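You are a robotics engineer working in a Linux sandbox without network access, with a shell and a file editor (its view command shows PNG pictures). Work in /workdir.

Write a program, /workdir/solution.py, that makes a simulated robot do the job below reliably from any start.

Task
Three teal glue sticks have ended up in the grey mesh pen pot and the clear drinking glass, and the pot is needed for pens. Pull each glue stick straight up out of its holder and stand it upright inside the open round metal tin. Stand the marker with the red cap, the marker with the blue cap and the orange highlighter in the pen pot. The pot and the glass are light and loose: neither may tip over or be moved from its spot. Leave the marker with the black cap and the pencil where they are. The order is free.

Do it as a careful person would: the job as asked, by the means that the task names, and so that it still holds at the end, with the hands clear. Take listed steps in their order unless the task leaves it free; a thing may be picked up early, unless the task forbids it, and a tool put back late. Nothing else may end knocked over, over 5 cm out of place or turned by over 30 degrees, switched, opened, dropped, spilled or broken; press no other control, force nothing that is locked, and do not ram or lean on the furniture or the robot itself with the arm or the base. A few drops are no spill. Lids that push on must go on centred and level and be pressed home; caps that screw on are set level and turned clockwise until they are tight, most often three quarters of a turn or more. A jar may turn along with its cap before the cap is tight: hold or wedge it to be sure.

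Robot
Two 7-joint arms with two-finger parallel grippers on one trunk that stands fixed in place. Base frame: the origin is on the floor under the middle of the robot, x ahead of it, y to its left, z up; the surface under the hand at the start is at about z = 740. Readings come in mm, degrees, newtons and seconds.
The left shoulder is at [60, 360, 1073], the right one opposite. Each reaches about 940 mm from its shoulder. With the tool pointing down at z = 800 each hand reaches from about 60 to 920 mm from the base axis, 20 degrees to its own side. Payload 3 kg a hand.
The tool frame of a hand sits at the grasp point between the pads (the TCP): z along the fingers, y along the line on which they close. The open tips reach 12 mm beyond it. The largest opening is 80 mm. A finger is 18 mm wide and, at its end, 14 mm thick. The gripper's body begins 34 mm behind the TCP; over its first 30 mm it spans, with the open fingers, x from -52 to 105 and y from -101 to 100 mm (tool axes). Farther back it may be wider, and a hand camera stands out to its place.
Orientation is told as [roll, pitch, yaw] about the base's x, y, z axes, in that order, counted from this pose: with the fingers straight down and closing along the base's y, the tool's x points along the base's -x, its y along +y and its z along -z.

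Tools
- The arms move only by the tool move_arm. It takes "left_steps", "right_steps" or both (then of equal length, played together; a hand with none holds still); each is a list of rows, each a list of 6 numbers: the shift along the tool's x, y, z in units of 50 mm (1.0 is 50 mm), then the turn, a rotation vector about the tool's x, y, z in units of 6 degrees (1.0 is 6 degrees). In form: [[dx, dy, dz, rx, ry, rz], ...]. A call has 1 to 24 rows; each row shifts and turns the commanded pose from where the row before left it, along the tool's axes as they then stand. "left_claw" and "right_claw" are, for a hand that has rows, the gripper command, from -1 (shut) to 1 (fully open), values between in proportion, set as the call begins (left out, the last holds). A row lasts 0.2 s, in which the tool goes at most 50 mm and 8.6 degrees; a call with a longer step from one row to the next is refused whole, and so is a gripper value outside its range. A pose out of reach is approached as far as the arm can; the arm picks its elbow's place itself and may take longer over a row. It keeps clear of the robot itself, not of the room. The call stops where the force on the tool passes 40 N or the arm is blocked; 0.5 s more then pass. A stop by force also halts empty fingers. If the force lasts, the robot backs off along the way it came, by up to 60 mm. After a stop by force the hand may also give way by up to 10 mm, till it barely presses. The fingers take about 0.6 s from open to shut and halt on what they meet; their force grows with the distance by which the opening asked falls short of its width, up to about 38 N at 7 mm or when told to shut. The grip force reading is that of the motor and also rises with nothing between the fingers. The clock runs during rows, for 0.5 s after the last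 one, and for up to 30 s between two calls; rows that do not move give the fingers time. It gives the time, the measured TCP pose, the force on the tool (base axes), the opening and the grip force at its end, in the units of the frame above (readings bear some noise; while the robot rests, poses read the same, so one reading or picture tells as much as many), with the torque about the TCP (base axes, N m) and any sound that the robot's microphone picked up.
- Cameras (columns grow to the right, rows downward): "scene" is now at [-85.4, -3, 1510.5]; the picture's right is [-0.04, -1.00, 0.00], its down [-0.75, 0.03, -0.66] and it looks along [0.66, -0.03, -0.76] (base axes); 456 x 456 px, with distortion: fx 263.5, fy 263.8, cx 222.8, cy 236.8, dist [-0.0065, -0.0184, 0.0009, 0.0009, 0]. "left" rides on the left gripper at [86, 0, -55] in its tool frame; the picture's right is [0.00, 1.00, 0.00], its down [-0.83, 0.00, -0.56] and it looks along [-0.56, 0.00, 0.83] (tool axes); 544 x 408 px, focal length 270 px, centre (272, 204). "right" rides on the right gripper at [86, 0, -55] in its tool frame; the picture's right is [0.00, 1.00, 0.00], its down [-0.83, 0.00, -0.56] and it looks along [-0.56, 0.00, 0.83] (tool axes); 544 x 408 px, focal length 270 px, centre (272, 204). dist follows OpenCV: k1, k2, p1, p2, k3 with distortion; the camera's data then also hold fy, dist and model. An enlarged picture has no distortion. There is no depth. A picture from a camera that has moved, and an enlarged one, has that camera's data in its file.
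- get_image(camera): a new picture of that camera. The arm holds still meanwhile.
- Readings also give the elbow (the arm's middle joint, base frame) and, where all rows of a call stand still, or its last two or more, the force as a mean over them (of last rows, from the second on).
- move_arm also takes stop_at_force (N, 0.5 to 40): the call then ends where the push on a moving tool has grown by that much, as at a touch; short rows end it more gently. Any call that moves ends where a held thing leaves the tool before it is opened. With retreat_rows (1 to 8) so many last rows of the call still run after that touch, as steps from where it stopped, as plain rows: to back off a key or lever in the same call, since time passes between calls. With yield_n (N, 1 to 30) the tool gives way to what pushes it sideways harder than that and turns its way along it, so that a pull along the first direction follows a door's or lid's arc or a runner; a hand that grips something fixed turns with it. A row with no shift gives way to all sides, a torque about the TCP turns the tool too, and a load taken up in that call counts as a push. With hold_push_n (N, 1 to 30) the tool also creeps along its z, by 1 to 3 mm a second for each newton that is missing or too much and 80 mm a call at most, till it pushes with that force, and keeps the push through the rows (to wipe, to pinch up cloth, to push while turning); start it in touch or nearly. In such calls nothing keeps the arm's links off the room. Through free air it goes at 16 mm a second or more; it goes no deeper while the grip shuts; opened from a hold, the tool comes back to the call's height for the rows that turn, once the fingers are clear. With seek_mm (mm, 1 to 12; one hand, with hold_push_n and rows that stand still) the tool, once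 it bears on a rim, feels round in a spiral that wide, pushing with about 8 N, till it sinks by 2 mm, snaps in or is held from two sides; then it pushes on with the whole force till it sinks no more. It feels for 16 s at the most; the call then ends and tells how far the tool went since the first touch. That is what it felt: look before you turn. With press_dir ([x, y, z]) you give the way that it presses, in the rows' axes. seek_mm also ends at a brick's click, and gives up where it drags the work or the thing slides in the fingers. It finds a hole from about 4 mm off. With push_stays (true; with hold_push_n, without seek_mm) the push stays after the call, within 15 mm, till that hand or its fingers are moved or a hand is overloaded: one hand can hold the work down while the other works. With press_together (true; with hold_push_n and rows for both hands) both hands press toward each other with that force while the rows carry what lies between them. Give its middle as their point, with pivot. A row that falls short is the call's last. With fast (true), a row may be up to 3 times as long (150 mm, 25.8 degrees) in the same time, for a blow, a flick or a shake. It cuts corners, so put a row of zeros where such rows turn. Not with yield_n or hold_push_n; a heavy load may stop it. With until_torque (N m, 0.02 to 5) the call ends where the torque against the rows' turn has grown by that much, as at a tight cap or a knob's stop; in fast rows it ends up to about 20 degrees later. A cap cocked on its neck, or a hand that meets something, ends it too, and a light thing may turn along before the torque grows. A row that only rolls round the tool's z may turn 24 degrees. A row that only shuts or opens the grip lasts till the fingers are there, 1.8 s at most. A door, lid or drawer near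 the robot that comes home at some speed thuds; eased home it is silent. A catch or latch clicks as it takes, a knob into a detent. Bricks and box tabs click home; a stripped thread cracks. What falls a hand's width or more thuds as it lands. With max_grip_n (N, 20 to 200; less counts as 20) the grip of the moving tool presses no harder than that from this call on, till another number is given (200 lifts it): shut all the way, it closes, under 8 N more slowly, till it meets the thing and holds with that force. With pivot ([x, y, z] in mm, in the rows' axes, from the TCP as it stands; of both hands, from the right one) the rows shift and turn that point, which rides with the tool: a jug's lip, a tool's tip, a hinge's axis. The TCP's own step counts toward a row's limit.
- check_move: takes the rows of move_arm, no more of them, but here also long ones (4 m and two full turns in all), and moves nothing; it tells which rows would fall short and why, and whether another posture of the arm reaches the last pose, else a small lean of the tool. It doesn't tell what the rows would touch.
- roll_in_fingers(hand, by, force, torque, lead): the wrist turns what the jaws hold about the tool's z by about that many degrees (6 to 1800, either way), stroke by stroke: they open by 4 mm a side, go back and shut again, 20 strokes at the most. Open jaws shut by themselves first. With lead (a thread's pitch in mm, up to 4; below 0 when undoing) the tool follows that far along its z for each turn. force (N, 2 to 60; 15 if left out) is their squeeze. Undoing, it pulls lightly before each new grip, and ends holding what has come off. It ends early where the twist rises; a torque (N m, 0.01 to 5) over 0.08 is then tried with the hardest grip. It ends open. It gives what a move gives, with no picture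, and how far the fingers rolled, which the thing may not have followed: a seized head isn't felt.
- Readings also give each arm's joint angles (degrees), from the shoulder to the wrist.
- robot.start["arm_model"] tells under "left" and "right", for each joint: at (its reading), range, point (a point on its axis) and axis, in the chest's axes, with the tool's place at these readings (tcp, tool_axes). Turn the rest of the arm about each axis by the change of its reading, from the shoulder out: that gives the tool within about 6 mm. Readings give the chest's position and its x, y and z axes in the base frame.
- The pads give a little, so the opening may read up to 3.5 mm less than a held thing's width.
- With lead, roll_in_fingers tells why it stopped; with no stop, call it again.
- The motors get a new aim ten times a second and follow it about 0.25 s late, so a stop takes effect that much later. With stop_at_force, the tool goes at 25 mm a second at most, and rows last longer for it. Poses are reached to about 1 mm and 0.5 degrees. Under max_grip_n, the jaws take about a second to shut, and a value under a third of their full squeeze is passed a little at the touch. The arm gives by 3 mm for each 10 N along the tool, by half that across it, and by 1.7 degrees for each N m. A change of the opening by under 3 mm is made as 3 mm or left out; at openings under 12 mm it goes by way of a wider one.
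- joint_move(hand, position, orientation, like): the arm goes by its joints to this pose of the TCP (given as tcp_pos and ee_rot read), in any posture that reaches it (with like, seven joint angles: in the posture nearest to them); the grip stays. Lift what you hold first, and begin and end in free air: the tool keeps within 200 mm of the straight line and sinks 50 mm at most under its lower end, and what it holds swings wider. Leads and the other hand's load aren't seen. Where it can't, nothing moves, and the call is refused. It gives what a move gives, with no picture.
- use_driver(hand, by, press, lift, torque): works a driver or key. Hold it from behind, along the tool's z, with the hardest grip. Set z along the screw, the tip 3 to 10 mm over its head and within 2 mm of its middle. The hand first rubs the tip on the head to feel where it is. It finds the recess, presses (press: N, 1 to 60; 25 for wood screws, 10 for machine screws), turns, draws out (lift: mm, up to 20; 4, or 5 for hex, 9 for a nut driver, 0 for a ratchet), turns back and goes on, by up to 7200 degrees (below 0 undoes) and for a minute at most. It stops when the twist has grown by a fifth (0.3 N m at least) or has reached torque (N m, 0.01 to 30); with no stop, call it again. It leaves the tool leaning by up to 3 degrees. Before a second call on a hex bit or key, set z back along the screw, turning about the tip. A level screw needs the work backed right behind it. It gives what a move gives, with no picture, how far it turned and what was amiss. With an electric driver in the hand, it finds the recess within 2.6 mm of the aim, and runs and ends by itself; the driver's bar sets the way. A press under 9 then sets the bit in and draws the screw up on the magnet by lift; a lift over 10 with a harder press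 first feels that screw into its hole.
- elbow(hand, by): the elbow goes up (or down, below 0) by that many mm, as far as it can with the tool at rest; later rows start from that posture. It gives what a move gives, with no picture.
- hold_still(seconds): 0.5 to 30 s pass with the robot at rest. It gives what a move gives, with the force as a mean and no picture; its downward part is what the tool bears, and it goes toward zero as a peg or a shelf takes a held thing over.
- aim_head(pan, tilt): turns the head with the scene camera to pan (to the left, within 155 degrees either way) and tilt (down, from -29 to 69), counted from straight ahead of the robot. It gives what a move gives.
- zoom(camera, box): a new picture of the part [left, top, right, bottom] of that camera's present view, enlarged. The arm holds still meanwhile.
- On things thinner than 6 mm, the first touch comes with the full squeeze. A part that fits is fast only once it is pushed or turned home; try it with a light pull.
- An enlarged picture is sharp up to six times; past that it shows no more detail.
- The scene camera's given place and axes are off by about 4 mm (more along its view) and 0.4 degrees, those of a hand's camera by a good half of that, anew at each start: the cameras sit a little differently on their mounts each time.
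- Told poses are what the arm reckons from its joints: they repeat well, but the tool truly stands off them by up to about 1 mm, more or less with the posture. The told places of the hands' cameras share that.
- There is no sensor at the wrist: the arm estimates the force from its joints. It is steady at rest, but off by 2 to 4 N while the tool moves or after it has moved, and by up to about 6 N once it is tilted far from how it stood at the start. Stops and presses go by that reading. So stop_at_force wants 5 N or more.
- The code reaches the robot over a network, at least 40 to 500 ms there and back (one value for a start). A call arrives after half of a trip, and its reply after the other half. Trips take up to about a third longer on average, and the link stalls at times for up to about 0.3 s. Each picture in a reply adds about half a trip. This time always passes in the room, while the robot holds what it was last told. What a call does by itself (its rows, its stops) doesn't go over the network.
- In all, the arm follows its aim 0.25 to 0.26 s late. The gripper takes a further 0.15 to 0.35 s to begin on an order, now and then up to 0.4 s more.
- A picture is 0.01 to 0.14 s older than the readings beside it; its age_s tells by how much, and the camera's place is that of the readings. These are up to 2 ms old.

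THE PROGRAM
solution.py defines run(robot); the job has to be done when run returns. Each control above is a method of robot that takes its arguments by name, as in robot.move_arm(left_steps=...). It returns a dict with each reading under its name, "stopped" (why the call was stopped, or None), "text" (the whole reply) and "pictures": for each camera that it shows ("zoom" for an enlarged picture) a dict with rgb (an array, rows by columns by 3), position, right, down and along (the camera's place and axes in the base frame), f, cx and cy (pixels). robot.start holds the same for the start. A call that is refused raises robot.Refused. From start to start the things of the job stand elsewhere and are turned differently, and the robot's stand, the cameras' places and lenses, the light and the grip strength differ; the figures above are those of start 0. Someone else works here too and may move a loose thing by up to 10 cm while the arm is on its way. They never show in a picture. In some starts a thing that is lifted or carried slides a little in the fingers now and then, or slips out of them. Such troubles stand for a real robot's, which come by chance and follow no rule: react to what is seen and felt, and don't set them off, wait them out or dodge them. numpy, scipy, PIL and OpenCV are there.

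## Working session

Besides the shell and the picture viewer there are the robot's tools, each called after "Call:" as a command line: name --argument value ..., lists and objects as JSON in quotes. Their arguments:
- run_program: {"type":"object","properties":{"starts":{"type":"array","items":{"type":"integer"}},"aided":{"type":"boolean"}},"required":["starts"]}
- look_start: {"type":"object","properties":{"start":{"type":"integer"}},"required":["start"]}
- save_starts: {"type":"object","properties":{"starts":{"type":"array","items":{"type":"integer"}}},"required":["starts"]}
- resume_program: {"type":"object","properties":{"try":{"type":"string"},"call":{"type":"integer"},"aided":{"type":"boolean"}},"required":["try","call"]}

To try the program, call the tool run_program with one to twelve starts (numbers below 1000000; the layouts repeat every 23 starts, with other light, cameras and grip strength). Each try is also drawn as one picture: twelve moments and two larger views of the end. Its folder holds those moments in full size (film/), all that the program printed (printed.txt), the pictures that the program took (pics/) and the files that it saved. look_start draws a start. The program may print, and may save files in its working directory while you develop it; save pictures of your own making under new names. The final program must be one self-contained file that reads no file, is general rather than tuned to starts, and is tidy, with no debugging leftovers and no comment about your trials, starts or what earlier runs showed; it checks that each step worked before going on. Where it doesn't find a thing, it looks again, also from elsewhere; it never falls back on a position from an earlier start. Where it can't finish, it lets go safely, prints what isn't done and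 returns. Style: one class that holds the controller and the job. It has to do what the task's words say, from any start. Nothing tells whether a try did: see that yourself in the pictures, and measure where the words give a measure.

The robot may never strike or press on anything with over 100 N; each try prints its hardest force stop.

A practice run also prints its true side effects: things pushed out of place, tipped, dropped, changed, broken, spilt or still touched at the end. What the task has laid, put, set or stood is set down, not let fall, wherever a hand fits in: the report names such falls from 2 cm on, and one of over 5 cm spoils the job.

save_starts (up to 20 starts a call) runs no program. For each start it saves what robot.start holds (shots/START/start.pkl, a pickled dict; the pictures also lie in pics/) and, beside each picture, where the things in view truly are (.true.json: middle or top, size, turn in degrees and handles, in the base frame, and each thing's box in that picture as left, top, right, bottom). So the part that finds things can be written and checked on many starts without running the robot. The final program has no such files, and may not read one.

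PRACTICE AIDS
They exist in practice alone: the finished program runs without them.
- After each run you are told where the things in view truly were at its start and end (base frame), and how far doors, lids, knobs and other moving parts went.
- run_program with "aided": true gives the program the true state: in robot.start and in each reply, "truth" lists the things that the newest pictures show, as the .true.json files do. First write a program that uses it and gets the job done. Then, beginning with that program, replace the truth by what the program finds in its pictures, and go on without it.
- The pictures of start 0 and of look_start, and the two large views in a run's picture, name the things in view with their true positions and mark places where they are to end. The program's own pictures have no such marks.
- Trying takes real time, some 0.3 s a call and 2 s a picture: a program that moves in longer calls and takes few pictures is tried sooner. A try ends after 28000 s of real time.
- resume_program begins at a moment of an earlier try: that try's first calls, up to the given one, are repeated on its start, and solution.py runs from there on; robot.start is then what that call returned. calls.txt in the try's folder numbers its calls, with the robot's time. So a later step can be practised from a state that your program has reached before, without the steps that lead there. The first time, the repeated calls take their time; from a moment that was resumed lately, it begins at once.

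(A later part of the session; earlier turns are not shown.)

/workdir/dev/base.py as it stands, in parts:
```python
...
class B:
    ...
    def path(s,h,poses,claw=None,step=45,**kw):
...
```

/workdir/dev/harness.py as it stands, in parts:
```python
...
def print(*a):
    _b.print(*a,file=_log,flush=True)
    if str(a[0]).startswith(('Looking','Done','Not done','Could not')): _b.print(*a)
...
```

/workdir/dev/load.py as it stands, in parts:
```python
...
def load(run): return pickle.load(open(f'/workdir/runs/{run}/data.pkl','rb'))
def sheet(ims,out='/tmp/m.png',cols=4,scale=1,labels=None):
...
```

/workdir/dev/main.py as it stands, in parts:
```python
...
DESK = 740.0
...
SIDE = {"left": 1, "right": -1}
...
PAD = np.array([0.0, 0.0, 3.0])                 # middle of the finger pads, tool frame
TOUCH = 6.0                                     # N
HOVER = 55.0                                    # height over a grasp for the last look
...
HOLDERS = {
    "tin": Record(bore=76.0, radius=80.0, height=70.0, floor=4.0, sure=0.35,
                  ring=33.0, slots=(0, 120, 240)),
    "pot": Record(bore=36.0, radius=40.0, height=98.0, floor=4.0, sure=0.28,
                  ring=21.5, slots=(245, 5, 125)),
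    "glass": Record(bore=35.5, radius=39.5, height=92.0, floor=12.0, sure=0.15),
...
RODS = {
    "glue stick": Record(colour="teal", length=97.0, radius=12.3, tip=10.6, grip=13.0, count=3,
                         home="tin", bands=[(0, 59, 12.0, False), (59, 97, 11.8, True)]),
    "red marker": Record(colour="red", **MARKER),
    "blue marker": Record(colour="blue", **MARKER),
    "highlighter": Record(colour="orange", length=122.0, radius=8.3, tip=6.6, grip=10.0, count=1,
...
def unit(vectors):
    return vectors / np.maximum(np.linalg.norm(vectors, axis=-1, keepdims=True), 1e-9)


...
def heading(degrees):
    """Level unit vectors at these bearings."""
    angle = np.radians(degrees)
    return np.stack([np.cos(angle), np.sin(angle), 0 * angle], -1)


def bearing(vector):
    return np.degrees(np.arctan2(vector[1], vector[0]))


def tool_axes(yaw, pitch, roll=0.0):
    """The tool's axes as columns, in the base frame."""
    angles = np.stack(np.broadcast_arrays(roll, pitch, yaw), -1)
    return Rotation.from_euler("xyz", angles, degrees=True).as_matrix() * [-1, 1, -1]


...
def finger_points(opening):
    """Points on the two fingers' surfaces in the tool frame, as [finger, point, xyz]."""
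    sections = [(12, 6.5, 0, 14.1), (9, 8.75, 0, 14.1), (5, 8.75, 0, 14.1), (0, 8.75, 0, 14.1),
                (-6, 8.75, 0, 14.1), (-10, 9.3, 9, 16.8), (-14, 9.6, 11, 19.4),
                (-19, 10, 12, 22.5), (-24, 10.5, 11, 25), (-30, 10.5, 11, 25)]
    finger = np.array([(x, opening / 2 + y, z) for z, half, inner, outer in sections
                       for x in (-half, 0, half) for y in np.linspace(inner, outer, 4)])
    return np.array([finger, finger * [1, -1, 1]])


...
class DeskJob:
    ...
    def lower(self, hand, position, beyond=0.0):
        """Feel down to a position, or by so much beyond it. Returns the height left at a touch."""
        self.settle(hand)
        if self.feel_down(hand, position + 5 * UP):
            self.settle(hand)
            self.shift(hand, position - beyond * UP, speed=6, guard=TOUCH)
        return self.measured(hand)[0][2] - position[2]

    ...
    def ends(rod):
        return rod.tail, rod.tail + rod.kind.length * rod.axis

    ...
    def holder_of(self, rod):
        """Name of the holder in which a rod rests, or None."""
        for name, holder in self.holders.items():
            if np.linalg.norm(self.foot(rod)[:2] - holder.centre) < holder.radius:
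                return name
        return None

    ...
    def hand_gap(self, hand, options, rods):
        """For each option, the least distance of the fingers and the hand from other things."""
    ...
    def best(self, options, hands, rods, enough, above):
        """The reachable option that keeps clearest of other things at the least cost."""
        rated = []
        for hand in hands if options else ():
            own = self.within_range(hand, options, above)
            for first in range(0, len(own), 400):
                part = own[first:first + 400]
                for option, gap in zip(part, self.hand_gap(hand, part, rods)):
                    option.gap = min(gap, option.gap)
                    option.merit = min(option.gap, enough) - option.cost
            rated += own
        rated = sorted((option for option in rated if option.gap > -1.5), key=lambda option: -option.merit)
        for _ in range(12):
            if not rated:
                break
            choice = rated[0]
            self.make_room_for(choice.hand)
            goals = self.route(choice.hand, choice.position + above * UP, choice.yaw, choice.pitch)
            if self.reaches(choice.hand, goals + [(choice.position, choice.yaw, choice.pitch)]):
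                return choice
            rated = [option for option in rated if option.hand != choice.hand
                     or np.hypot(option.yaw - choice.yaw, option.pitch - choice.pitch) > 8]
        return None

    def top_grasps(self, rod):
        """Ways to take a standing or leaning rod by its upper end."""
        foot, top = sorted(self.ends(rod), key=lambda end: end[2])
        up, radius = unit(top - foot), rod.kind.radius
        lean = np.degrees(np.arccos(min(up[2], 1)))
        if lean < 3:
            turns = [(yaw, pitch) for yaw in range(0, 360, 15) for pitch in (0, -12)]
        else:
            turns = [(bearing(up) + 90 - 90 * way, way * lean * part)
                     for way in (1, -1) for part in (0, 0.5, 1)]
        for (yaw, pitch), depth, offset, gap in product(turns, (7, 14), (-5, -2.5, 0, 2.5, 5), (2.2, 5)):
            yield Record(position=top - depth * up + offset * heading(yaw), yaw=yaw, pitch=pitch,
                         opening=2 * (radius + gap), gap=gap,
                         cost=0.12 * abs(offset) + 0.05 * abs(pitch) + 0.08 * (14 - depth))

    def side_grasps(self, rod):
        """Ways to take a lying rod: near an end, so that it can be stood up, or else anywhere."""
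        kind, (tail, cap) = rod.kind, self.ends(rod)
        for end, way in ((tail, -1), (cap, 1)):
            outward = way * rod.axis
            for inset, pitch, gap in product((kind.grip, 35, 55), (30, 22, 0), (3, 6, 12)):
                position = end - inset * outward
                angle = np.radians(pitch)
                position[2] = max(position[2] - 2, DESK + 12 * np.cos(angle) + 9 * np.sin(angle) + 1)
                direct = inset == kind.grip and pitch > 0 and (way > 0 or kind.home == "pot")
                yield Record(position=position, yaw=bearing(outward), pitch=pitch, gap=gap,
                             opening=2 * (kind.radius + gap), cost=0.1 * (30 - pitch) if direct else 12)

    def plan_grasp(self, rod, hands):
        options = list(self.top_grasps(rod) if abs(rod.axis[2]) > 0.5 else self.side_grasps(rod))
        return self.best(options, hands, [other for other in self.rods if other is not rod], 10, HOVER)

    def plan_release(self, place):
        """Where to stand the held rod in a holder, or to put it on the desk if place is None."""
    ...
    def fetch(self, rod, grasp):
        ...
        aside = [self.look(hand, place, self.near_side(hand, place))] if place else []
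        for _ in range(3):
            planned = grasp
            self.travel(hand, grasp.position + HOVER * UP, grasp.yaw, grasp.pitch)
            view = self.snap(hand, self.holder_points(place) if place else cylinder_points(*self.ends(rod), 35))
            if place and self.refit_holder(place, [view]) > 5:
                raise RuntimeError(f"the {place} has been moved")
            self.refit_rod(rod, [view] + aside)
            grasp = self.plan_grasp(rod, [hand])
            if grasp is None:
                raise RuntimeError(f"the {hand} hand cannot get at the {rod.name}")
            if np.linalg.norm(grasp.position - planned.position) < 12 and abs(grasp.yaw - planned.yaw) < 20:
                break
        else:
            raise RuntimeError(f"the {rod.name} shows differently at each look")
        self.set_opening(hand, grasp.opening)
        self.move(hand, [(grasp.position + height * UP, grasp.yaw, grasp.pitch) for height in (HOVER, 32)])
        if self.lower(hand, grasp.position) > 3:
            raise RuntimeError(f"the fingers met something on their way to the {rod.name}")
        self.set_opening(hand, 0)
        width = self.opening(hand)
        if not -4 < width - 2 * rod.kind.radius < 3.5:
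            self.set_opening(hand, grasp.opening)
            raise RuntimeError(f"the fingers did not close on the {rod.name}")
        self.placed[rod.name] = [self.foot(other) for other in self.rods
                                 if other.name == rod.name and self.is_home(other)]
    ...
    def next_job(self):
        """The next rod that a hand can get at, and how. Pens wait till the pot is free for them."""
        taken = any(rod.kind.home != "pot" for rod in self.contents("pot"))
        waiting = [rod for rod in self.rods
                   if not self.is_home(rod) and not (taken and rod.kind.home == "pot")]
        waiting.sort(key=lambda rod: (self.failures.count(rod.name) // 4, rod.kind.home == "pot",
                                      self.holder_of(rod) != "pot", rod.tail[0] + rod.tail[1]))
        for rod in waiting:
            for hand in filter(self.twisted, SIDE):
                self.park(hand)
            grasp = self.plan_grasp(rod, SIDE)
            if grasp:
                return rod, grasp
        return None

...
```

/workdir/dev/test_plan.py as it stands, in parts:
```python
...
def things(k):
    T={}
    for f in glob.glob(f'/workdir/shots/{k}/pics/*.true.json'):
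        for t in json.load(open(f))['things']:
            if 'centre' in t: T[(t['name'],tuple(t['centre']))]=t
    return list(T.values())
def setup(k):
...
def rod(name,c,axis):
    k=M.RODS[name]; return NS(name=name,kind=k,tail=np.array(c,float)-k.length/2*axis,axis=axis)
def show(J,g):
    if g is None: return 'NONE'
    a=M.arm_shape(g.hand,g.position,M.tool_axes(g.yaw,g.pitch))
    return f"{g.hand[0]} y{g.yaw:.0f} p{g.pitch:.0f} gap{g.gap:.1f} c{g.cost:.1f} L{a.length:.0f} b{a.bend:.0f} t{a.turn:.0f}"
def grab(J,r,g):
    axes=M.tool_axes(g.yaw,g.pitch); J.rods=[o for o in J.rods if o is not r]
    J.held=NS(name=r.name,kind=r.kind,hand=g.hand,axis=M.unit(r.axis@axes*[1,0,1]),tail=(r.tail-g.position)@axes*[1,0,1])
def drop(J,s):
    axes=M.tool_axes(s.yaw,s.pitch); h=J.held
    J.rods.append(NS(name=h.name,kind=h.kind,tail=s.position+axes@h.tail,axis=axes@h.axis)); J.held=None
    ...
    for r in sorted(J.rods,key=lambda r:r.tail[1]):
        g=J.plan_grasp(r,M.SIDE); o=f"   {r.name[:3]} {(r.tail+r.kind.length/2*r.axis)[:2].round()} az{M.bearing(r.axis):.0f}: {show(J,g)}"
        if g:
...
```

```bash
cd /workdir/dev; cp main.py main_016.py; python3 - <<'E'
s=open('main.py').read()
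def rep(a,b):
    global s
    assert s.count(a)==1,(s.count(a),a)
    s=s.replace(a,b)
rep('''                (-6, 8.75, 0, 14.1), (-10, 9.3, 9, 16.8), (-14, 9.6, 11, 19.4),
                (-19, 10, 12, 22.5), (-24, 10.5, 11, 25), (-30, 10.5, 11, 25)]
''','''                (-5, 8.75, 0, 14.1), (-7, 9, 7, 16.8), (-9, 9.3, 9, 19.5), (-14, 9.6, 11, 22),
                (-19, 10, 12, 24), (-24, 10.5, 11, 25), (-30, 10.5, 11, 25)]
''')
rep('for y in np.linspace(inner, outer, 4)])','for y in np.linspace(inner, outer, 6)])')
rep('"pot": Record(bore=36.0,','"pot": Record(bore=36.6,')
rep('''                for option, gap in zip(part, self.hand_gap(hand, part, rods)):
                    option.gap = min(gap, option.gap)
                    option.merit = min(option.gap, enough) - option.cost
            rated += own
        rated = sorted((option for option in rated if option.gap > -1.5), key=lambda option: -option.merit)
''','''                for option, gap in zip(part, self.hand_gap(hand, part, rods)):
                    option.gap = min(gap, option.gap)
                    rated += [option] if gap > 0 else []
        rated.sort(key=lambda option: option.cost - min(option.gap, enough))
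''')
rep('''        """Ways to take a standing or leaning rod by its upper end."""
        foot, top = sorted(self.ends(rod), key=lambda end: end[2])
        up, radius = unit(top - foot), rod.kind.radius
        lean = np.degrees(np.arccos(min(up[2], 1)))
        if lean < 3:
''','''        """Ways to take a standing or leaning rod by its upper end, if need be over a holder's rim."""
        foot, top = sorted(self.ends(rod), key=lambda end: end[2])
        up, radius, place = unit(top - foot), rod.kind.radius, self.holder_of(rod)
        lean = np.degrees(np.arccos(min(up[2], 1)))
        over_rim = top[2] - DESK - HOLDERS[place].height - FINGERTIP - 0.5 if place else 14
        depths = {7, 14, float(np.clip(over_rim, -9.6, 14))}
        if lean < 3:
''')
rep('''            turns = [(bearing(up) + 90 - 90 * way, way * lean * part)
                     for way in (1, -1) for part in (0, 0.5, 1)]
        for (yaw, pitch), depth, offset, gap in product(turns, (7, 14), (-5, -2.5, 0, 2.5, 5), (2.2, 5)):
            yield Record(position=top - depth * up + offset * heading(yaw), yaw=yaw, pitch=pitch,
                         opening=2 * (radius + gap), gap=gap,
                         cost=0.12 * abs(offset) + 0.05 * abs(pitch) + 0.08 * (14 - depth))
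''','''            turns = [(bearing(up) + 90 - 90 * way, way * lean * part)
                     for way in (1, -1) for part in (-0.5, 0, 0.5, 1)]
            depths |= {-5, 0, 24}
        for (yaw, pitch), depth, offset, gap in product(turns, depths, (-6.5, -3.5, 0, 3.5, 6.5), (2.2, 5)):
            yield Record(position=top - depth * up + offset * heading(yaw), yaw=yaw, pitch=pitch,
                         opening=2 * (radius + gap), gap=gap, spare=max(min(depth, 14) + FINGERTIP - 1.7, 1.5),
                         cost=0.04 * offset ** 2 + 0.05 * abs(pitch) + 0.08 * abs(14 - depth)
                         + 0.4 * max(3 - depth, 0))
''')
rep('''                yield Record(position=position, yaw=bearing(outward), pitch=pitch, gap=gap,
''','''                yield Record(position=position, yaw=bearing(outward), pitch=pitch, gap=gap, spare=3,
''')
rep('''    def plan_grasp(self, rod, hands):
        options = list(self.top_grasps(rod) if abs(rod.axis[2]) > 0.5 else self.side_grasps(rod))
        return self.best(options, hands, [other for other in self.rods if other is not rod], 10, HOVER)
''','''    def plan_grasp(self, rod, planned=None):
        """How to take a rod: much as already planned, or else more at random the more tries failed."""
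        options = list(self.top_grasps(rod) if abs(rod.axis[2]) > 0.5 else self.side_grasps(rod))
        for option in options:
            if planned:
                option.cost += 0.05 * np.linalg.norm(option.position - planned.position) \\
                    + 2 * np.linalg.norm(heading(option.yaw) - heading(planned.yaw))
            else:
                option.cost += 1.5 * max(self.failures.count(rod.name) - 1, 0) * self.random.random()
        others = [other for other in self.rods if other is not rod]
        return self.best(options, [planned.hand] if planned else SIDE, others, 10, HOVER)
''')
rep('grasp = self.plan_grasp(rod, [hand])','grasp = self.plan_grasp(rod, planned)')
rep('grasp = self.plan_grasp(rod, SIDE)','grasp = self.plan_grasp(rod)')
rep('if self.lower(hand, grasp.position) > 3:','if self.lower(hand, grasp.position) > grasp.spare:')
rep('''TOUCH = 6.0 ''','''FINGERTIP = 12.0                                # so far the fingers reach beyond the TCP
TOUCH = 6.0 ''')
open('main.py','w').write(s)
t=open('test_plan.py').read()
t=t.replace('J.plan_grasp(r,M.SIDE)','J.plan_grasp(r)').replace('tail=(r.tail-g.position)@axes*[1,0,1])','tail=(r.tail-g.position)@axes*[1,0,1],doubt=0,width=2*r.kind.radius)')
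open('test_plan.py','w').write(t)
E
grep -n "doubt" test_plan.py | head -3; python3 - <<'E'
import sys; sys.path.insert(0,'/workdir/dev')
from test_plan import *
from collections import Counter
c=Counter()
for k in range(23):
    for t in things(k): c[t['name']]+=1
print(c)
for t in things(3): print(t)
E
```

```text
30:    J.held=NS(name=r.name,kind=r.kind,hand=g.hand,axis=M.unit(r.axis@axes*[1,0,1]),tail=(r.tail-g.position)@axes*[1,0,1],doubt=0,width=2*r.kind.radius)
Counter({'glue stick': 69, 'marker pen': 46, 'pen pot': 23, 'highlighter': 23, 'tumbler': 23, 'cable tin': 22, 'clear cables sticker': 9, 'backing of the cables sticker': 8, 'backing of the explore sticker': 8, 'backing of the hello sticker': 7, 'clear hello sticker': 7, 'printer test button': 6, 'clear explore sticker': 6, 'printer stop button': 5, 'printer power button': 3, 'printer scan button': 3, 'lake photo': 2})
{'name': 'glue stick', 'centre': [625.0, 0.0, 792.0], 'size': [25.0, 24.0, 97.0], 'yaw': -90.0, 'tilt': 0, 'foot_top_z': [744.0, 841.0], 'box': [18, 97, 87, 137]}
{'name': 'glue stick', 'centre': [655.0, 0.0, 792.0], 'size': [25.0, 24.0, 97.0], 'yaw': -90.0, 'tilt': 0, 'foot_top_z': [744.0, 841.0], 'box': [31, 118, 95, 161]}
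{'name': 'glue stick', 'centre': [630.0, -350.0, 800.0], 'size': [25.0, 24.0, 97.0], 'yaw': -90.0, 'tilt': 0, 'foot_top_z': [752.0, 849.0]}
{'name': 'marker pen', 'centre': [516.0, -18.0, 749.0], 'size': [135.0, 20.0, 18.0], 'yaw': 122.0, 'tilt': 0, 'foot_top_z': [740.0, 758.0], 'box': [0, 0, 52, 53]}
{'name': 'pen pot', 'centre': [640.0, 0.0, 789.0], 'size': [80.0, 80.0, 98.0], 'yaw': -90.0, 'tilt': 0, 'foot_top_z': [740.0, 838.0], 'box': [0, 86, 112, 170]}
{'name': 'highlighter', 'centre': [619.0, 134.0, 748.0], 'size': [122.0, 17.0, 17.0], 'yaw': -159.0, 'tilt': 0, 'foot_top_z': [740.0, 757.0], 'box': [138, 55, 196, 143]}
{'name': 'marker pen', 'centre': [662.0, 370.0, 749.0], 'size': [135.0, 20.0, 18.0], 'yaw': -37.0, 'tilt': 0, 'foot_top_z': [740.0, 758.0], 'box': [298, 91, 369, 168]}
{'name': 'tumbler', 'centre': [630.0, -350.0, 786.0], 'size': [80.0, 78.0, 92.0], 'yaw': -90.0, 'tilt': 0, 'foot_top_z': [740.0, 832.0]}
{'name': 'printer test button', 'centre': [878.0, 421.0, 913.0], 'handles': [[878.0, 421.0, 915.0]], 'moves': 'slides', 'axis': [0.0, 0.0, -1.0], 'now': -0.0, 'shut_open': [0.0, 2.0], 'box': [361, 310, 373, 319]}
{'name': 'printer stop button', 'centre': [896.0, 399.0, 913.0], 'handles': [[896.0, 399.0, 915.0]], 'moves': 'slides', 'axis': [0.0, 0.0, -1.0], 'now': -0.0, 'shut_open': [0.0, 2.0], 'box': [344, 317, 356, 325]}
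{'name': 'backing of the hello sticker', 'centre': [772.0, 290.0, 740.0], 'size': [134.0, 72.0, 0.0], 'yaw': -77.0, 'tilt': 0, 'foot_top_z': [740.0, 740.0], 'box': [235, 165, 317, 214]}
{'name': 'clear hello sticker', 'centre': [774.0, 281.0, 740.0], 'size': [110.0, 60.0, 0.0], 'yaw': -77.0, 'tilt': 0, 'foot_top_z': [740.0, 741.0], 'box': [241, 172, 305, 211]}
{'name': 'cable tin', 'centre': [600.0, -194.0, 775.0], 'size': [160.0, 160.0, 70.0], 'yaw': -73.0, 'tilt': 0, 'foot_top_z': [740.0, 810.0]}
{'name': 'backing of the explore sticker', 'centre': [762.0, 128.0, 740.0], 'size': [134.0, 72.0, 0.0], 'yaw': -97.0, 'tilt': 0, 'foot_top_z': [740.0, 740.0], 'box': [142, 163, 223, 206]}
{'name': 'clear explore sticker', 'centre': [761.0, 119.0, 740.0], 'size': [110.0, 60.0, 0.0], 'yaw': -97.0, 'tilt': 0, 'foot_top_z': [740.0, 741.0], 'box': [145, 168, 211, 203]}
```

```bash
cd /workdir/dev; ls /workdir/runs | tail -30; ls /workdir/shots/3/pics; python3 - <<'E'
from load import *
import pickle
ims=[];L=[]
for k in range(23):
    st=pickle.load(open(f'/workdir/shots/{k}/start.pkl','rb'))
    ims.append(st['pictures']['scene']['rgb'][120:330,60:400]);L.append(k)
sheet(ims,cols=5,labels=L)
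E
time python3 test_plan.py > /tmp/plan.txt; tail -1 /tmp/plan.txt; grep -c NONE /tmp/plan.txt; grep NONE /tmp/plan.txt
```

```text
008_start0
009_start1
009_start10
009_start15
009_start18
009_start19
009_start2
009_start21
009_start4
009_start7
009_start9
010_start0
011_start1
011_start10
011_start15
011_start18
011_start2
011_start21
011_start4
011_start7
012_start18
013_start18
014_start0
015_start1
015_start10
015_start15
015_start18
015_start2
015_start21
016_start4
000_left.json
000_left.png
000_left.true.json
000_right.json
000_right.png
000_right.true.json
000_scene.json
000_scene.png
000_scene.true.json
[2.5 5.9 6.4 6.4] [0.9 0.9 1.7 3.4]
3
   red [598. -21.] az-123: l y-123 p0 gap6.3 c13.8 L583 b35 t-87  ->  NONE lay [609.  -9. 753.] l y-45 p0 gap41.7 c2.6 L584 b35 t-11 again r y135 p30 gap12.0 c0.9 L575 b43 t-54  ->  r y70 p-60 gap6.4 c0.8 L579 b44 t-134
   red [694. 189.] az151: l y-209 p0 gap12.0 c14.5 L568 b33 t166  ->  NONE lay [689. 209. 753.] l y45 p0 gap41.7 c6.4 L570 b33 t59 again l y45 p30 gap12.0 c0.9 L658 b69 t37  ->  l y-80 p-60 gap6.4 c0.8 L563 b49 t-136
   red [618.  76.] az-176: l y4 p22 gap12.0 c12.7 L630 b63 t21  ->  NONE lay [529. -49. 755.] l y-45 p22 gap34.7 c1.7 L625 b65 t-3 again r y-45 p30 gap12.0 c0.8 L542 b49 t38  ->  r y110 p-60 gap7.4 c1.9 L674 b80 t-126
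real	0m9.885s
user	0m9.499s
sys	0m0.585s
```

View /tmp/m.png

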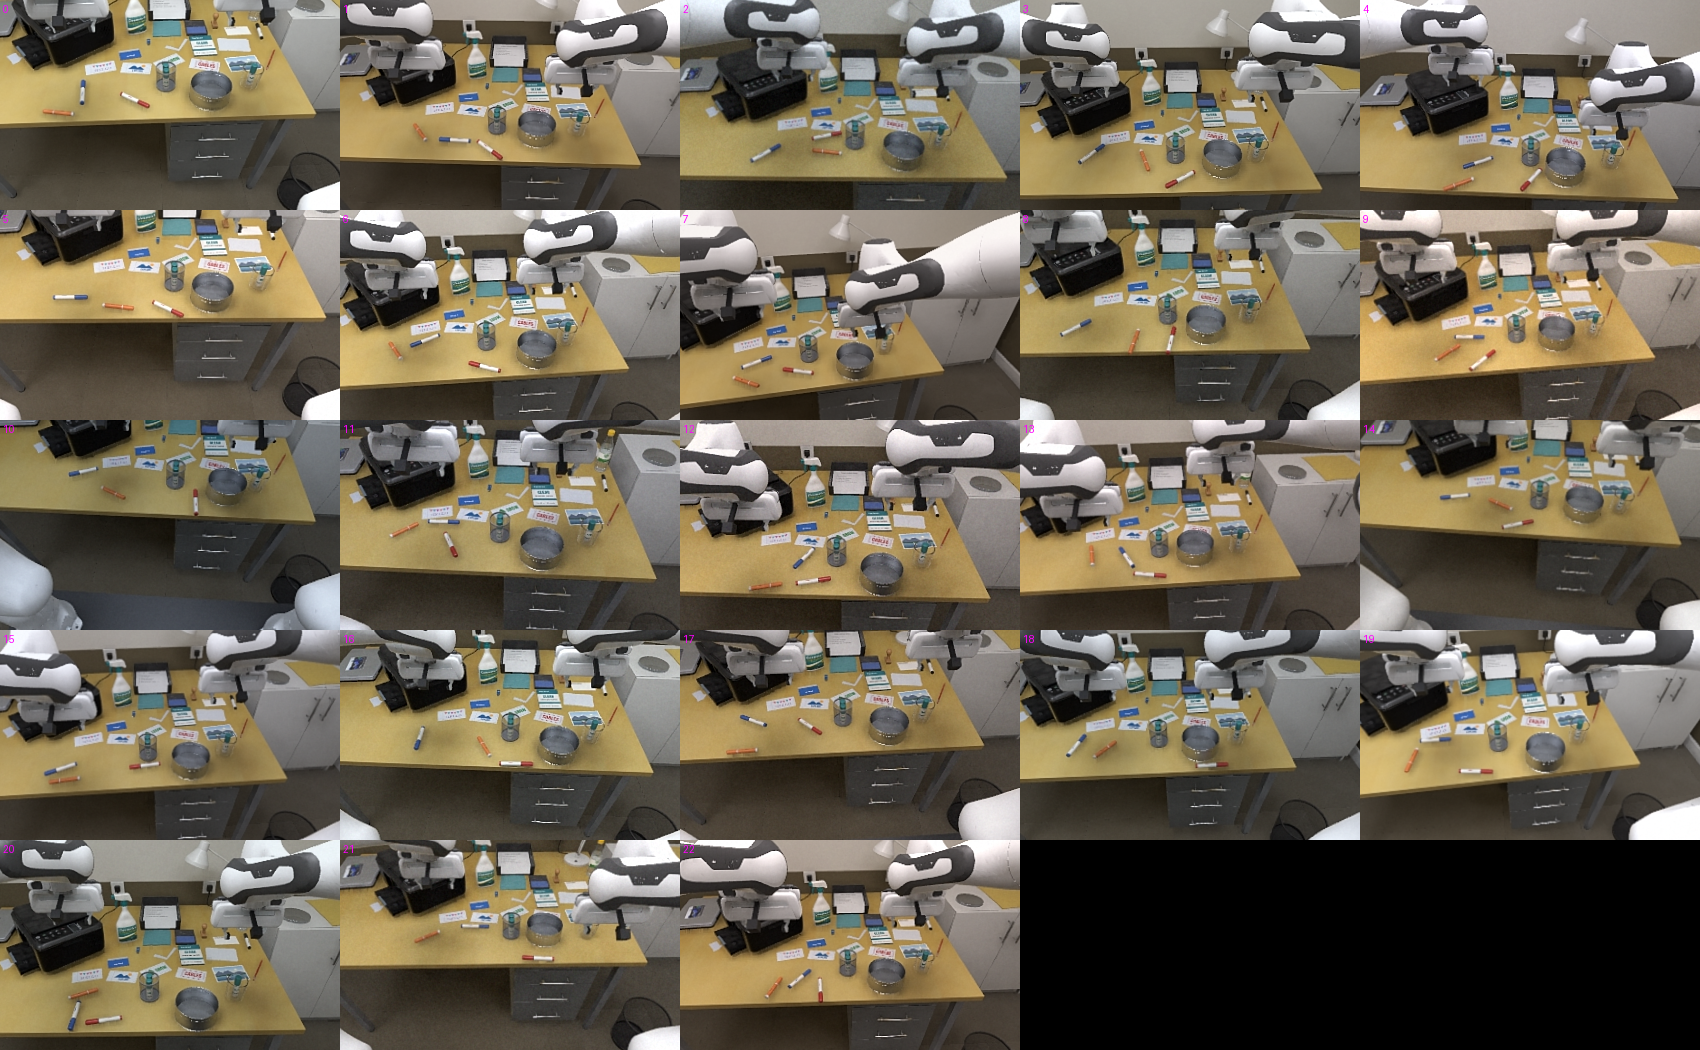

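```bash
cd /workdir/dev; cat > test_stick.py <<'E'
from test_plan import *
import time
UP=M.UP
def stick(xy,z=744,axis=UP): 
    k=M.RODS['glue stick']; return NS(name='glue stick',kind=k,tail=np.array([*xy,z],float),axis=axis)
for k in (0,3,10):
    J,T=setup(k); pot=J.holders['pot'].centre; gl=J.holders['glass'].centre
    print('layout',k,pot)
    for r in (15,17,19,21,24):
      for a in (0,200):
        s=stick(pot+r*M.heading(a)[:2]); J.rods=[s,stick(pot-15*M.heading(a-10)[:2])]
        t=time.time(); g=J.plan_grasp(s)
        print('  r',r,a,show(J,g),'' if g is None else ((g.position-J.ends(s)[1]).round(1),g.opening,g.spare),'%.1f'%(time.time()-t))
    for r in (0,15,23):
        s=stick(gl+r*M.heading(70)[:2],752); J.rods=[s]; g=J.plan_grasp(s)
        print('  glass r',r,show(J,g),'' if g is None else ((g.position-J.ends(s)[1]).round(1),g.opening,g.spare))
    if k: continue
    for name,c,fl,bore in (('pot',pot,744,36.8),('glass',gl,752,35.5)):
      for th in (15,20,26,32):
        for a in (10,100,190):
            t=np.radians(th); ax=M.heading(a)*np.sin(t)+UP*np.cos(t)
            top=c+(bore-12*np.cos(t))*M.heading(a)[:2]
            s=stick(top-97*ax[:2],fl+12*np.sin(t),ax); J.rods=[s]; g=J.plan_grasp(s)
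            o=show(J,g)
            if g:
                o+=f' {(g.position-J.ends(s)[1]).round(1)} top {J.ends(s)[1][2]:.0f}'; grab(J,s,g); o+=' -> '+show(J,J.plan_release('tin')); J.held=None
            print('  lean',name,th,a,o)
    for a in range(0,360,45):
      for xy in ((560,-50),(600,100),(560,-330)):
        s=stick(np.array(xy)-48*M.heading(a)[:2],752.2,M.heading(a)); J.rods=[s]; o=''
        for i in range(4):
            g=J.plan_grasp(s); o+=' | '+show(J,g)
            if not g: break
            grab(J,s,g); p=J.plan_release('tin')
            if p: o+=' -> '+show(J,p); J.held=None; break
            p=J.plan_release(None); o+=' lay'; drop(J,p); s=J.rods[-1]
        print('  lying',a,xy,o)
E
python3 test_stick.py
```

```text
layout 0 [740. -50.]
  r 15 0 r y0 p0 gap1.6 c2.2 L671 b56 t24 (array([-3.5,  0. , -7. ]), 29.0, 17.3) 0.4
  r 15 200 r y15 p0 gap2.1 c2.9 L652 b52 t10 (array([ 6.3,  1.7, -7. ]), 29.0, 17.3) 0.7
  r 17 0 r y0 p0 gap2.1 c3.4 L670 b56 t24 (array([-6.5,  0. , -7. ]), 29.0, 17.3) 0.4
  r 17 200 r y15 p0 gap0.9 c2.9 L650 b52 t10 (array([ 6.3,  1.7, -7. ]), 29.0, 17.3) 0.7
  r 19 0 r y0 p0 gap1.0 c3.4 L671 b56 t24 (array([-6.5,  0. , -7. ]), 29.0, 17.3) 0.4
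  r 19 200 r y30 p0 gap0.5 c7.5 L641 b52 t-5 (array([0. , 0. , 9.5]), 29.0, 1.5) 0.7
  r 21 0 r y-0 p-12 gap1.9 c9.0 L639 b39 t30 (array([-3.5,  0. ,  9.5]), 29.0, 1.5) 0.4
  r 21 200 r y30 p0 gap0.5 c7.5 L639 b52 t-5 (array([0. , 0. , 9.5]), 29.0, 1.5) 0.7
  r 24 0 r y-0 p-12 gap0.8 c8.4 L645 b40 t30 (array([0. , 0. , 9.5]), 29.0, 1.5) 0.4
  r 24 200 r y30 p0 gap0.5 c7.5 L636 b51 t-5 (array([0. , 0. , 9.5]), 29.0, 1.5) 0.7
  glass r 0 r y0 p0 gap2.9 c0.6 L584 b43 t-3 (array([  0.,   0., -14.]), 34.6, 24.3)
  glass r 15 r y75 p-12 gap2.1 c2.7 L581 b42 t-93 (array([-0.9, -3.4, -4.5]), 29.0, 14.8)
  glass r 23 r y-15 p0 gap0.8 c0.6 L591 b44 t13 (array([  0.,   0., -14.]), 34.6, 24.3)
  lean pot 15 10 r y10 p-8 gap0.0 c8.2 L661 b47 t16 [2.4 0.4 9.3] top 841 -> r y90 p-23 gap29.1 c0.9 L565 b43 t-107
  lean pot 15 100 r y100 p0 gap0.1 c8.2 L667 b57 t-73 [-0.4  2.4  9.3] top 841 -> r y100 p-15 gap30.2 c0.9 L573 b45 t-106
  lean pot 15 190 r y10 p-0 gap0.1 c7.6 L633 b51 t15 [-2.4 -0.4  9.3] top 841 -> r y10 p15 gap30.7 c0.6 L626 b66 t2
  lean pot 20 10 NONE
  lean pot 20 100 NONE
  lean pot 20 190 NONE
  lean pot 26 10 NONE
  lean pot 26 100 NONE
  lean pot 26 190 NONE
  lean pot 32 10 NONE
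  lean pot 32 100 NONE
  lean pot 32 190 NONE
  lean glass 15 10 r y10 p0 gap4.8 c3.0 L607 b47 t-13 [0. 0. 0.] top 849 -> r y100 p-15 gap22.0 c0.9 L573 b44 t-107
  lean glass 15 100 r y-80 p-0 gap4.8 c3.2 L578 b44 t79 [0. 0. 0.] top 849 -> r y10 p15 gap30.7 c0.6 L626 b65 t2
  lean glass 15 190 r y10 p-0 gap4.8 c3.0 L560 b41 t-14 [0. 0. 0.] top 849 -> r y10 p15 gap30.7 c0.6 L626 b65 t2
  lean glass 20 10 r y10 p0 gap3.3 c3.0 L607 b47 t-13 [0. 0. 0.] top 847 -> r y90 p-20 gap21.8 c0.9 L565 b42 t-105
  lean glass 20 100 r y-80 p-0 gap3.3 c3.2 L578 b43 t79 [0. 0. 0.] top 847 -> r y10 p20 gap30.7 c0.7 L646 b74 t2
  lean glass 20 190 r y10 p-0 gap3.3 c3.0 L560 b41 t-14 [0. 0. 0.] top 847 -> r y10 p20 gap30.7 c0.7 L646 b74 t2
  lean glass 26 10 r y10 p0 gap4.9 c5.4 L610 b47 t-13 [2.2 0.4 4.5] top 844 -> r y90 p-26 gap19.9 c0.9 L566 b44 t-111
  lean glass 26 100 r y-80 p-0 gap4.9 c5.6 L578 b43 t79 [-0.4  2.2  4.5] top 844 -> r y-30 p26 gap30.7 c0.8 L646 b75 t31
  lean glass 26 190 r y10 p-0 gap4.9 c5.4 L557 b41 t-14 [-2.2 -0.4  4.5] top 844 -> r y-30 p26 gap30.7 c0.8 L646 b75 t31
  lean glass 32 10 r y10 p0 gap0.5 c2.3 L595 b44 t-13 [-13.7  -2.4 -11.9] top 841 -> r y140 p-32 gap14.5 c1.2 L656 b77 t-144
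  lean glass 32 100 r y-80 p-0 gap0.5 c2.6 L582 b42 t78 [  2.4 -13.7 -11.9] top 841 -> r y-40 p32 gap14.5 c0.9 L656 b77 t36
  lean glass 32 190 r y10 p-0 gap0.5 c2.4 L573 b41 t-14 [ 13.7   2.4 -11.9] top 841 -> r y-40 p32 gap14.5 c0.9 L656 b77 t36
  lying 0 (560, -50)  | r y-0 p22 gap12.0 c12.7 L576 b56 t20 lay | r y90 p30 gap12.0 c0.8 L555 b56 t-29 -> r y120 p-60 gap14.0 c1.6 L672 b93 t-138
  lying 0 (600, 100)  | l y-0 p30 gap12.0 c0.8 L657 b76 t16 -> l y-90 p-60 gap14.0 c4.1 L662 b43 t-121
  lying 0 (560, -330)  | NONE
  lying 45 (560, -50)  | r y45 p22 gap3.2 c1.5 L625 b64 t-8 -> r y120 p-68 gap1.9 c2.0 L686 b101 t-137
  lying 45 (600, 100)  | l y45 p30 gap12.0 c0.8 L590 b56 t39 -> l y-90 p-60 gap14.0 c4.1 L662 b43 t-121
  lying 45 (560, -330)  | r y-135 p30 gap12.0 c15.5 L405 b22 t26 lay | r y90 p22 gap12.0 c12.8 L529 b44 t-37 lay | r y90 p22 gap12.0 c12.7 L510 b43 t-33 lay | r y90 p22 gap12.0 c12.7 L510 b43 t-33 lay
  lying 90 (560, -50)  | r y90 p30 gap12.0 c0.8 L603 b62 t-33 -> r y120 p-60 gap14.0 c1.6 L673 b93 t-138
  lying 90 (600, 100)  | l y90 p30 gap12.0 c2.2 L507 b31 t50 -> l y-90 p-60 gap14.0 c4.1 L662 b43 t-121
  lying 90 (560, -330)  | r y-90 p30 gap12.0 c13.3 L460 b38 t35 lay | r y90 p30 gap10.6 c12.7 L496 b48 t-30 lay | r y90 p22 gap12.0 c12.8 L529 b44 t-37 lay | r y90 p22 gap12.0 c12.7 L509 b43 t-33 lay
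  lying 135 (560, -50)  | r y135 p30 gap12.0 c1.4 L519 b38 t-47 -> r y120 p-60 gap14.0 c1.6 L673 b93 t-138
  lying 135 (600, 100)  | r y135 p30 gap12.0 c1.0 L643 b53 t-59 -> r y120 p-60 gap14.0 c1.6 L673 b93 t-138
  lying 135 (560, -330)  | NONE
  lying 180 (560, -50)  | l y-180 p30 gap12.0 c3.8 L511 b19 t-52 -> l y-90 p-60 gap14.0 c4.1 L662 b43 t-121
  lying 180 (600, 100)  | r y180 p30 gap12.0 c3.6 L565 b21 t-71 -> r y120 p-60 gap14.0 c1.6 L673 b93 t-138
  lying 180 (560, -330)  | NONE
  lying 225 (560, -50)  | l y-135 p30 gap12.0 c0.9 L584 b46 t-53 -> l y-90 p-60 gap14.0 c4.1 L662 b43 t-121
  lying 225 (600, 100)  | l y-135 p30 gap12.0 c1.8 L518 b35 t-50 -> l y-90 p-60 gap14.0 c4.1 L662 b43 t-121
  lying 225 (560, -330)  | r y-135 p30 gap12.0 c3.5 L404 b22 t26 -> r y120 p-60 gap14.0 c1.6 L673 b93 t-138
  lying 270 (560, -50)  | l y-90 p22 gap5.9 c1.6 L648 b63 t-34 -> l y-90 p-68 gap1.9 c4.0 L668 b48 t-128
  lying 270 (600, 100)  | l y-90 p30 gap12.0 c0.8 L602 b60 t-36 -> l y-90 p-60 gap14.0 c4.1 L662 b43 t-121
  lying 270 (560, -330)  | r y-90 p30 gap12.0 c1.3 L460 b38 t35 -> r y120 p-60 gap14.0 c1.6 L673 b93 t-138
  lying 315 (560, -50)  | r y-45 p22 gap3.2 c1.6 L554 b44 t45 -> r y120 p-68 gap1.9 c2.0 L686 b101 t-137
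  lying 315 (600, 100)  | l y-45 p30 gap12.0 c0.9 L663 b78 t-12 -> l y-90 p-60 gap14.0 c4.1 L662 b43 t-121
  lying 315 (560, -330)  | NONE
layout 3 [640.   0.]
  r 15 0 l y0 p0 gap1.6 c1.8 L605 b45 t31 (array([-3.5,  0. , -7. ]), 29.0, 17.3) 0.6
  r 15 200 r y15 p0 gap2.1 c2.9 L587 b43 t17 (array([ 6.3,  1.7, -7. ]), 29.0, 17.3) 0.7
  r 17 0 l y0 p0 gap2.1 c3.0 L604 b45 t31 (array([-6.5,  0. , -7. ]), 29.0, 17.3) 0.7
  r 17 200 r y15 p0 gap0.9 c2.9 L585 b43 t17 (array([ 6.3,  1.7, -7. ]), 29.0, 17.3) 0.8
  r 19 0 l y0 p0 gap1.0 c3.0 L606 b46 t31 (array([-6.5,  0. , -7. ]), 29.0, 17.3) 0.8
  r 19 200 r y30 p0 gap0.5 c7.5 L576 b43 t2 (array([0. , 0. , 9.5]), 29.0, 1.5) 0.8
  r 21 0 l y-30 p0 gap0.5 c7.5 L613 b48 t1 (array([0. , 0. , 9.5]), 29.0, 1.5) 0.8
  r 21 200 r y30 p0 gap0.5 c7.5 L574 b43 t2 (array([0. , 0. , 9.5]), 29.0, 1.5) 0.8
  r 24 0 l y-30 p0 gap0.5 c7.5 L615 b48 t1 (array([0. , 0. , 9.5]), 29.0, 1.5) 0.8
  r 24 200 r y30 p0 gap0.5 c7.5 L571 b43 t2 (array([0. , 0. , 9.5]), 29.0, 1.5) 0.8
  glass r 0 r y-0 p0 gap2.9 c1.7 L483 b32 t1 (array([  0.,   0., -14.]), 34.6, 24.3)
  glass r 15 r y-0 p0 gap0.5 c2.3 L488 b34 t2 (array([ 0. ,  0. , -4.5]), 29.0, 14.8)
  glass r 23 r y-15 p0 gap0.8 c1.7 L492 b33 t18 (array([  0.,   0., -14.]), 34.6, 24.3)
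layout 10 [690.   0.]
  r 15 0 l y0 p0 gap1.6 c1.8 L648 b52 t29 (array([-3.5,  0. , -7. ]), 29.0, 17.3) 0.8
  r 15 200 r y15 p0 gap2.1 c2.9 L630 b49 t15 (array([ 6.3,  1.7, -7. ]), 29.0, 17.3) 0.8
  r 17 0 l y-0 p0 gap2.1 c3.0 L648 b52 t29 (array([-6.5,  0. , -7. ]), 29.0, 17.3) 0.7
  r 17 200 r y15 p0 gap0.9 c2.9 L628 b49 t15 (array([ 6.3,  1.7, -7. ]), 29.0, 17.3) 0.7
  r 19 0 l y0 p0 gap1.0 c3.0 L649 b52 t29 (array([-6.5,  0. , -7. ]), 29.0, 17.3) 0.7
  r 19 200 r y30 p0 gap0.5 c7.5 L619 b49 t0 (array([0. , 0. , 9.5]), 29.0, 1.5) 0.7
  r 21 0 l y-30 p0 gap0.5 c7.6 L656 b55 t-1 (array([0. , 0. , 9.5]), 29.0, 1.5) 0.7
  r 21 200 r y30 p0 gap0.5 c7.5 L617 b49 t0 (array([0. , 0. , 9.5]), 29.0, 1.5) 0.7
  r 24 0 l y-30 p0 gap0.5 c7.7 L659 b55 t-1 (array([0. , 0. , 9.5]), 29.0, 1.5) 0.7
  r 24 200 r y30 p0 gap0.5 c7.5 L614 b48 t0 (array([0. , 0. , 9.5]), 29.0, 1.5) 0.7
  glass r 0 r y-0 p0 gap2.9 c1.1 L533 b37 t1 (array([  0.,   0., -14.]), 34.6, 24.3)
  glass r 15 r y0 p0 gap0.5 c1.7 L538 b39 t2 (array([ 0. ,  0. , -4.5]), 29.0, 14.8)
  glass r 23 r y-15 p0 gap0.8 c1.1 L542 b38 t18 (array([  0.,   0., -14.]), 34.6, 24.3)
```

```bash
cd /workdir/dev; cat > /tmp/lean.py <<'E'
import sys; sys.path.insert(0,'/workdir/dev')
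from test_plan import *
from itertools import product
UP=M.UP
J,T=setup(3); pot=J.holders['pot'].centre
for th in (17,20,23,26,29,32):
    t=np.radians(th); a=0; ax=M.heading(a)*np.sin(t)+UP*np.cos(t)
    top=pot+(36.8-12*np.cos(t))*M.heading(a)[:2]
    s=NS(name='glue stick',kind=M.RODS['glue stick'],tail=np.array([*(top-97*ax[:2]),744+12*np.sin(t)]),axis=ax)
    top=J.ends(s)[1]; side=np.cross([0,1,0],ax)
    for gap in (1.2,2.2):
        O=[NS(position=top-d*ax+o*side,yaw=0,pitch=p,opening=2*(12.3+gap),d=d,o=o) for d in range(-8,30,2) for o in np.arange(-14,8,1.5) for p in range(-40,41,10)]
        g=J.hand_gap('left',O,[])
        # length of the axis inside the pad shrunk by 2 mm
        L=[]
        for op in O:
            P=(top-np.arange(1,60,.5)[:,None]*ax-op.position)@M.tool_axes(0,op.pitch)
            L.append(.5*((abs(P[:,0])<6.7)&(P[:,2]<11)&(P[:,2]>-6)).sum())
        L=np.array(L); i=np.argmax(np.where(L>=3,g,-9))
        print(th,gap,'top %.1f'%top[2],'best gap %.1f'%g[i],'depth',O[i].d,'off',O[i].o,'pitch',O[i].pitch,'L',L[i],(O[i].position-top).round(1))
E
python3 /tmp/lean.py
```

```text
17 1.2 top 840.3 best gap 0.8 depth 14 off -11.0 pitch -30 L 3.0 [-14.6   0.  -10.2]
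17 2.2 top 840.3 best gap 0.1 depth 14 off -9.5 pitch -10 L 4.0 [-13.2   0.  -10.6]
20 1.2 top 839.3 best gap 1.0 depth 16 off -9.5 pitch -20 L 5.5 [-14.4   0.  -11.8]
20 2.2 top 839.3 best gap 0.1 depth 12 off -9.5 pitch -10 L 4.0 [-13.   0.  -8.]
23 1.2 top 838.0 best gap 1.6 depth 14 off -11.0 pitch -20 L 3.0 [-15.6   0.   -8.6]
23 2.2 top 838.0 best gap 0.8 depth 14 off -11.0 pitch -20 L 3.0 [-15.6   0.   -8.6]
26 1.2 top 836.4 best gap 1.2 depth 12 off -11.0 pitch -20 L 3.0 [-15.1   0.   -6. ]
26 2.2 top 836.4 best gap 0.6 depth 10 off -9.5 pitch 0 L 3.5 [-12.9   0.   -4.8]
29 1.2 top 834.7 best gap 1.2 depth 12 off -11.0 pitch -20 L 3.5 [-15.4   0.   -5.2]
29 2.2 top 834.7 best gap 0.4 depth 12 off -11.0 pitch -20 L 3.5 [-15.4   0.   -5.2]
32 1.2 top 832.6 best gap 1.0 depth 12 off -11.0 pitch -20 L 3.5 [-15.7   0.   -4.3]
32 2.2 top 832.6 best gap 0.1 depth 12 off -11.0 pitch -20 L 3.5 [-15.7   0.   -4.3]
```

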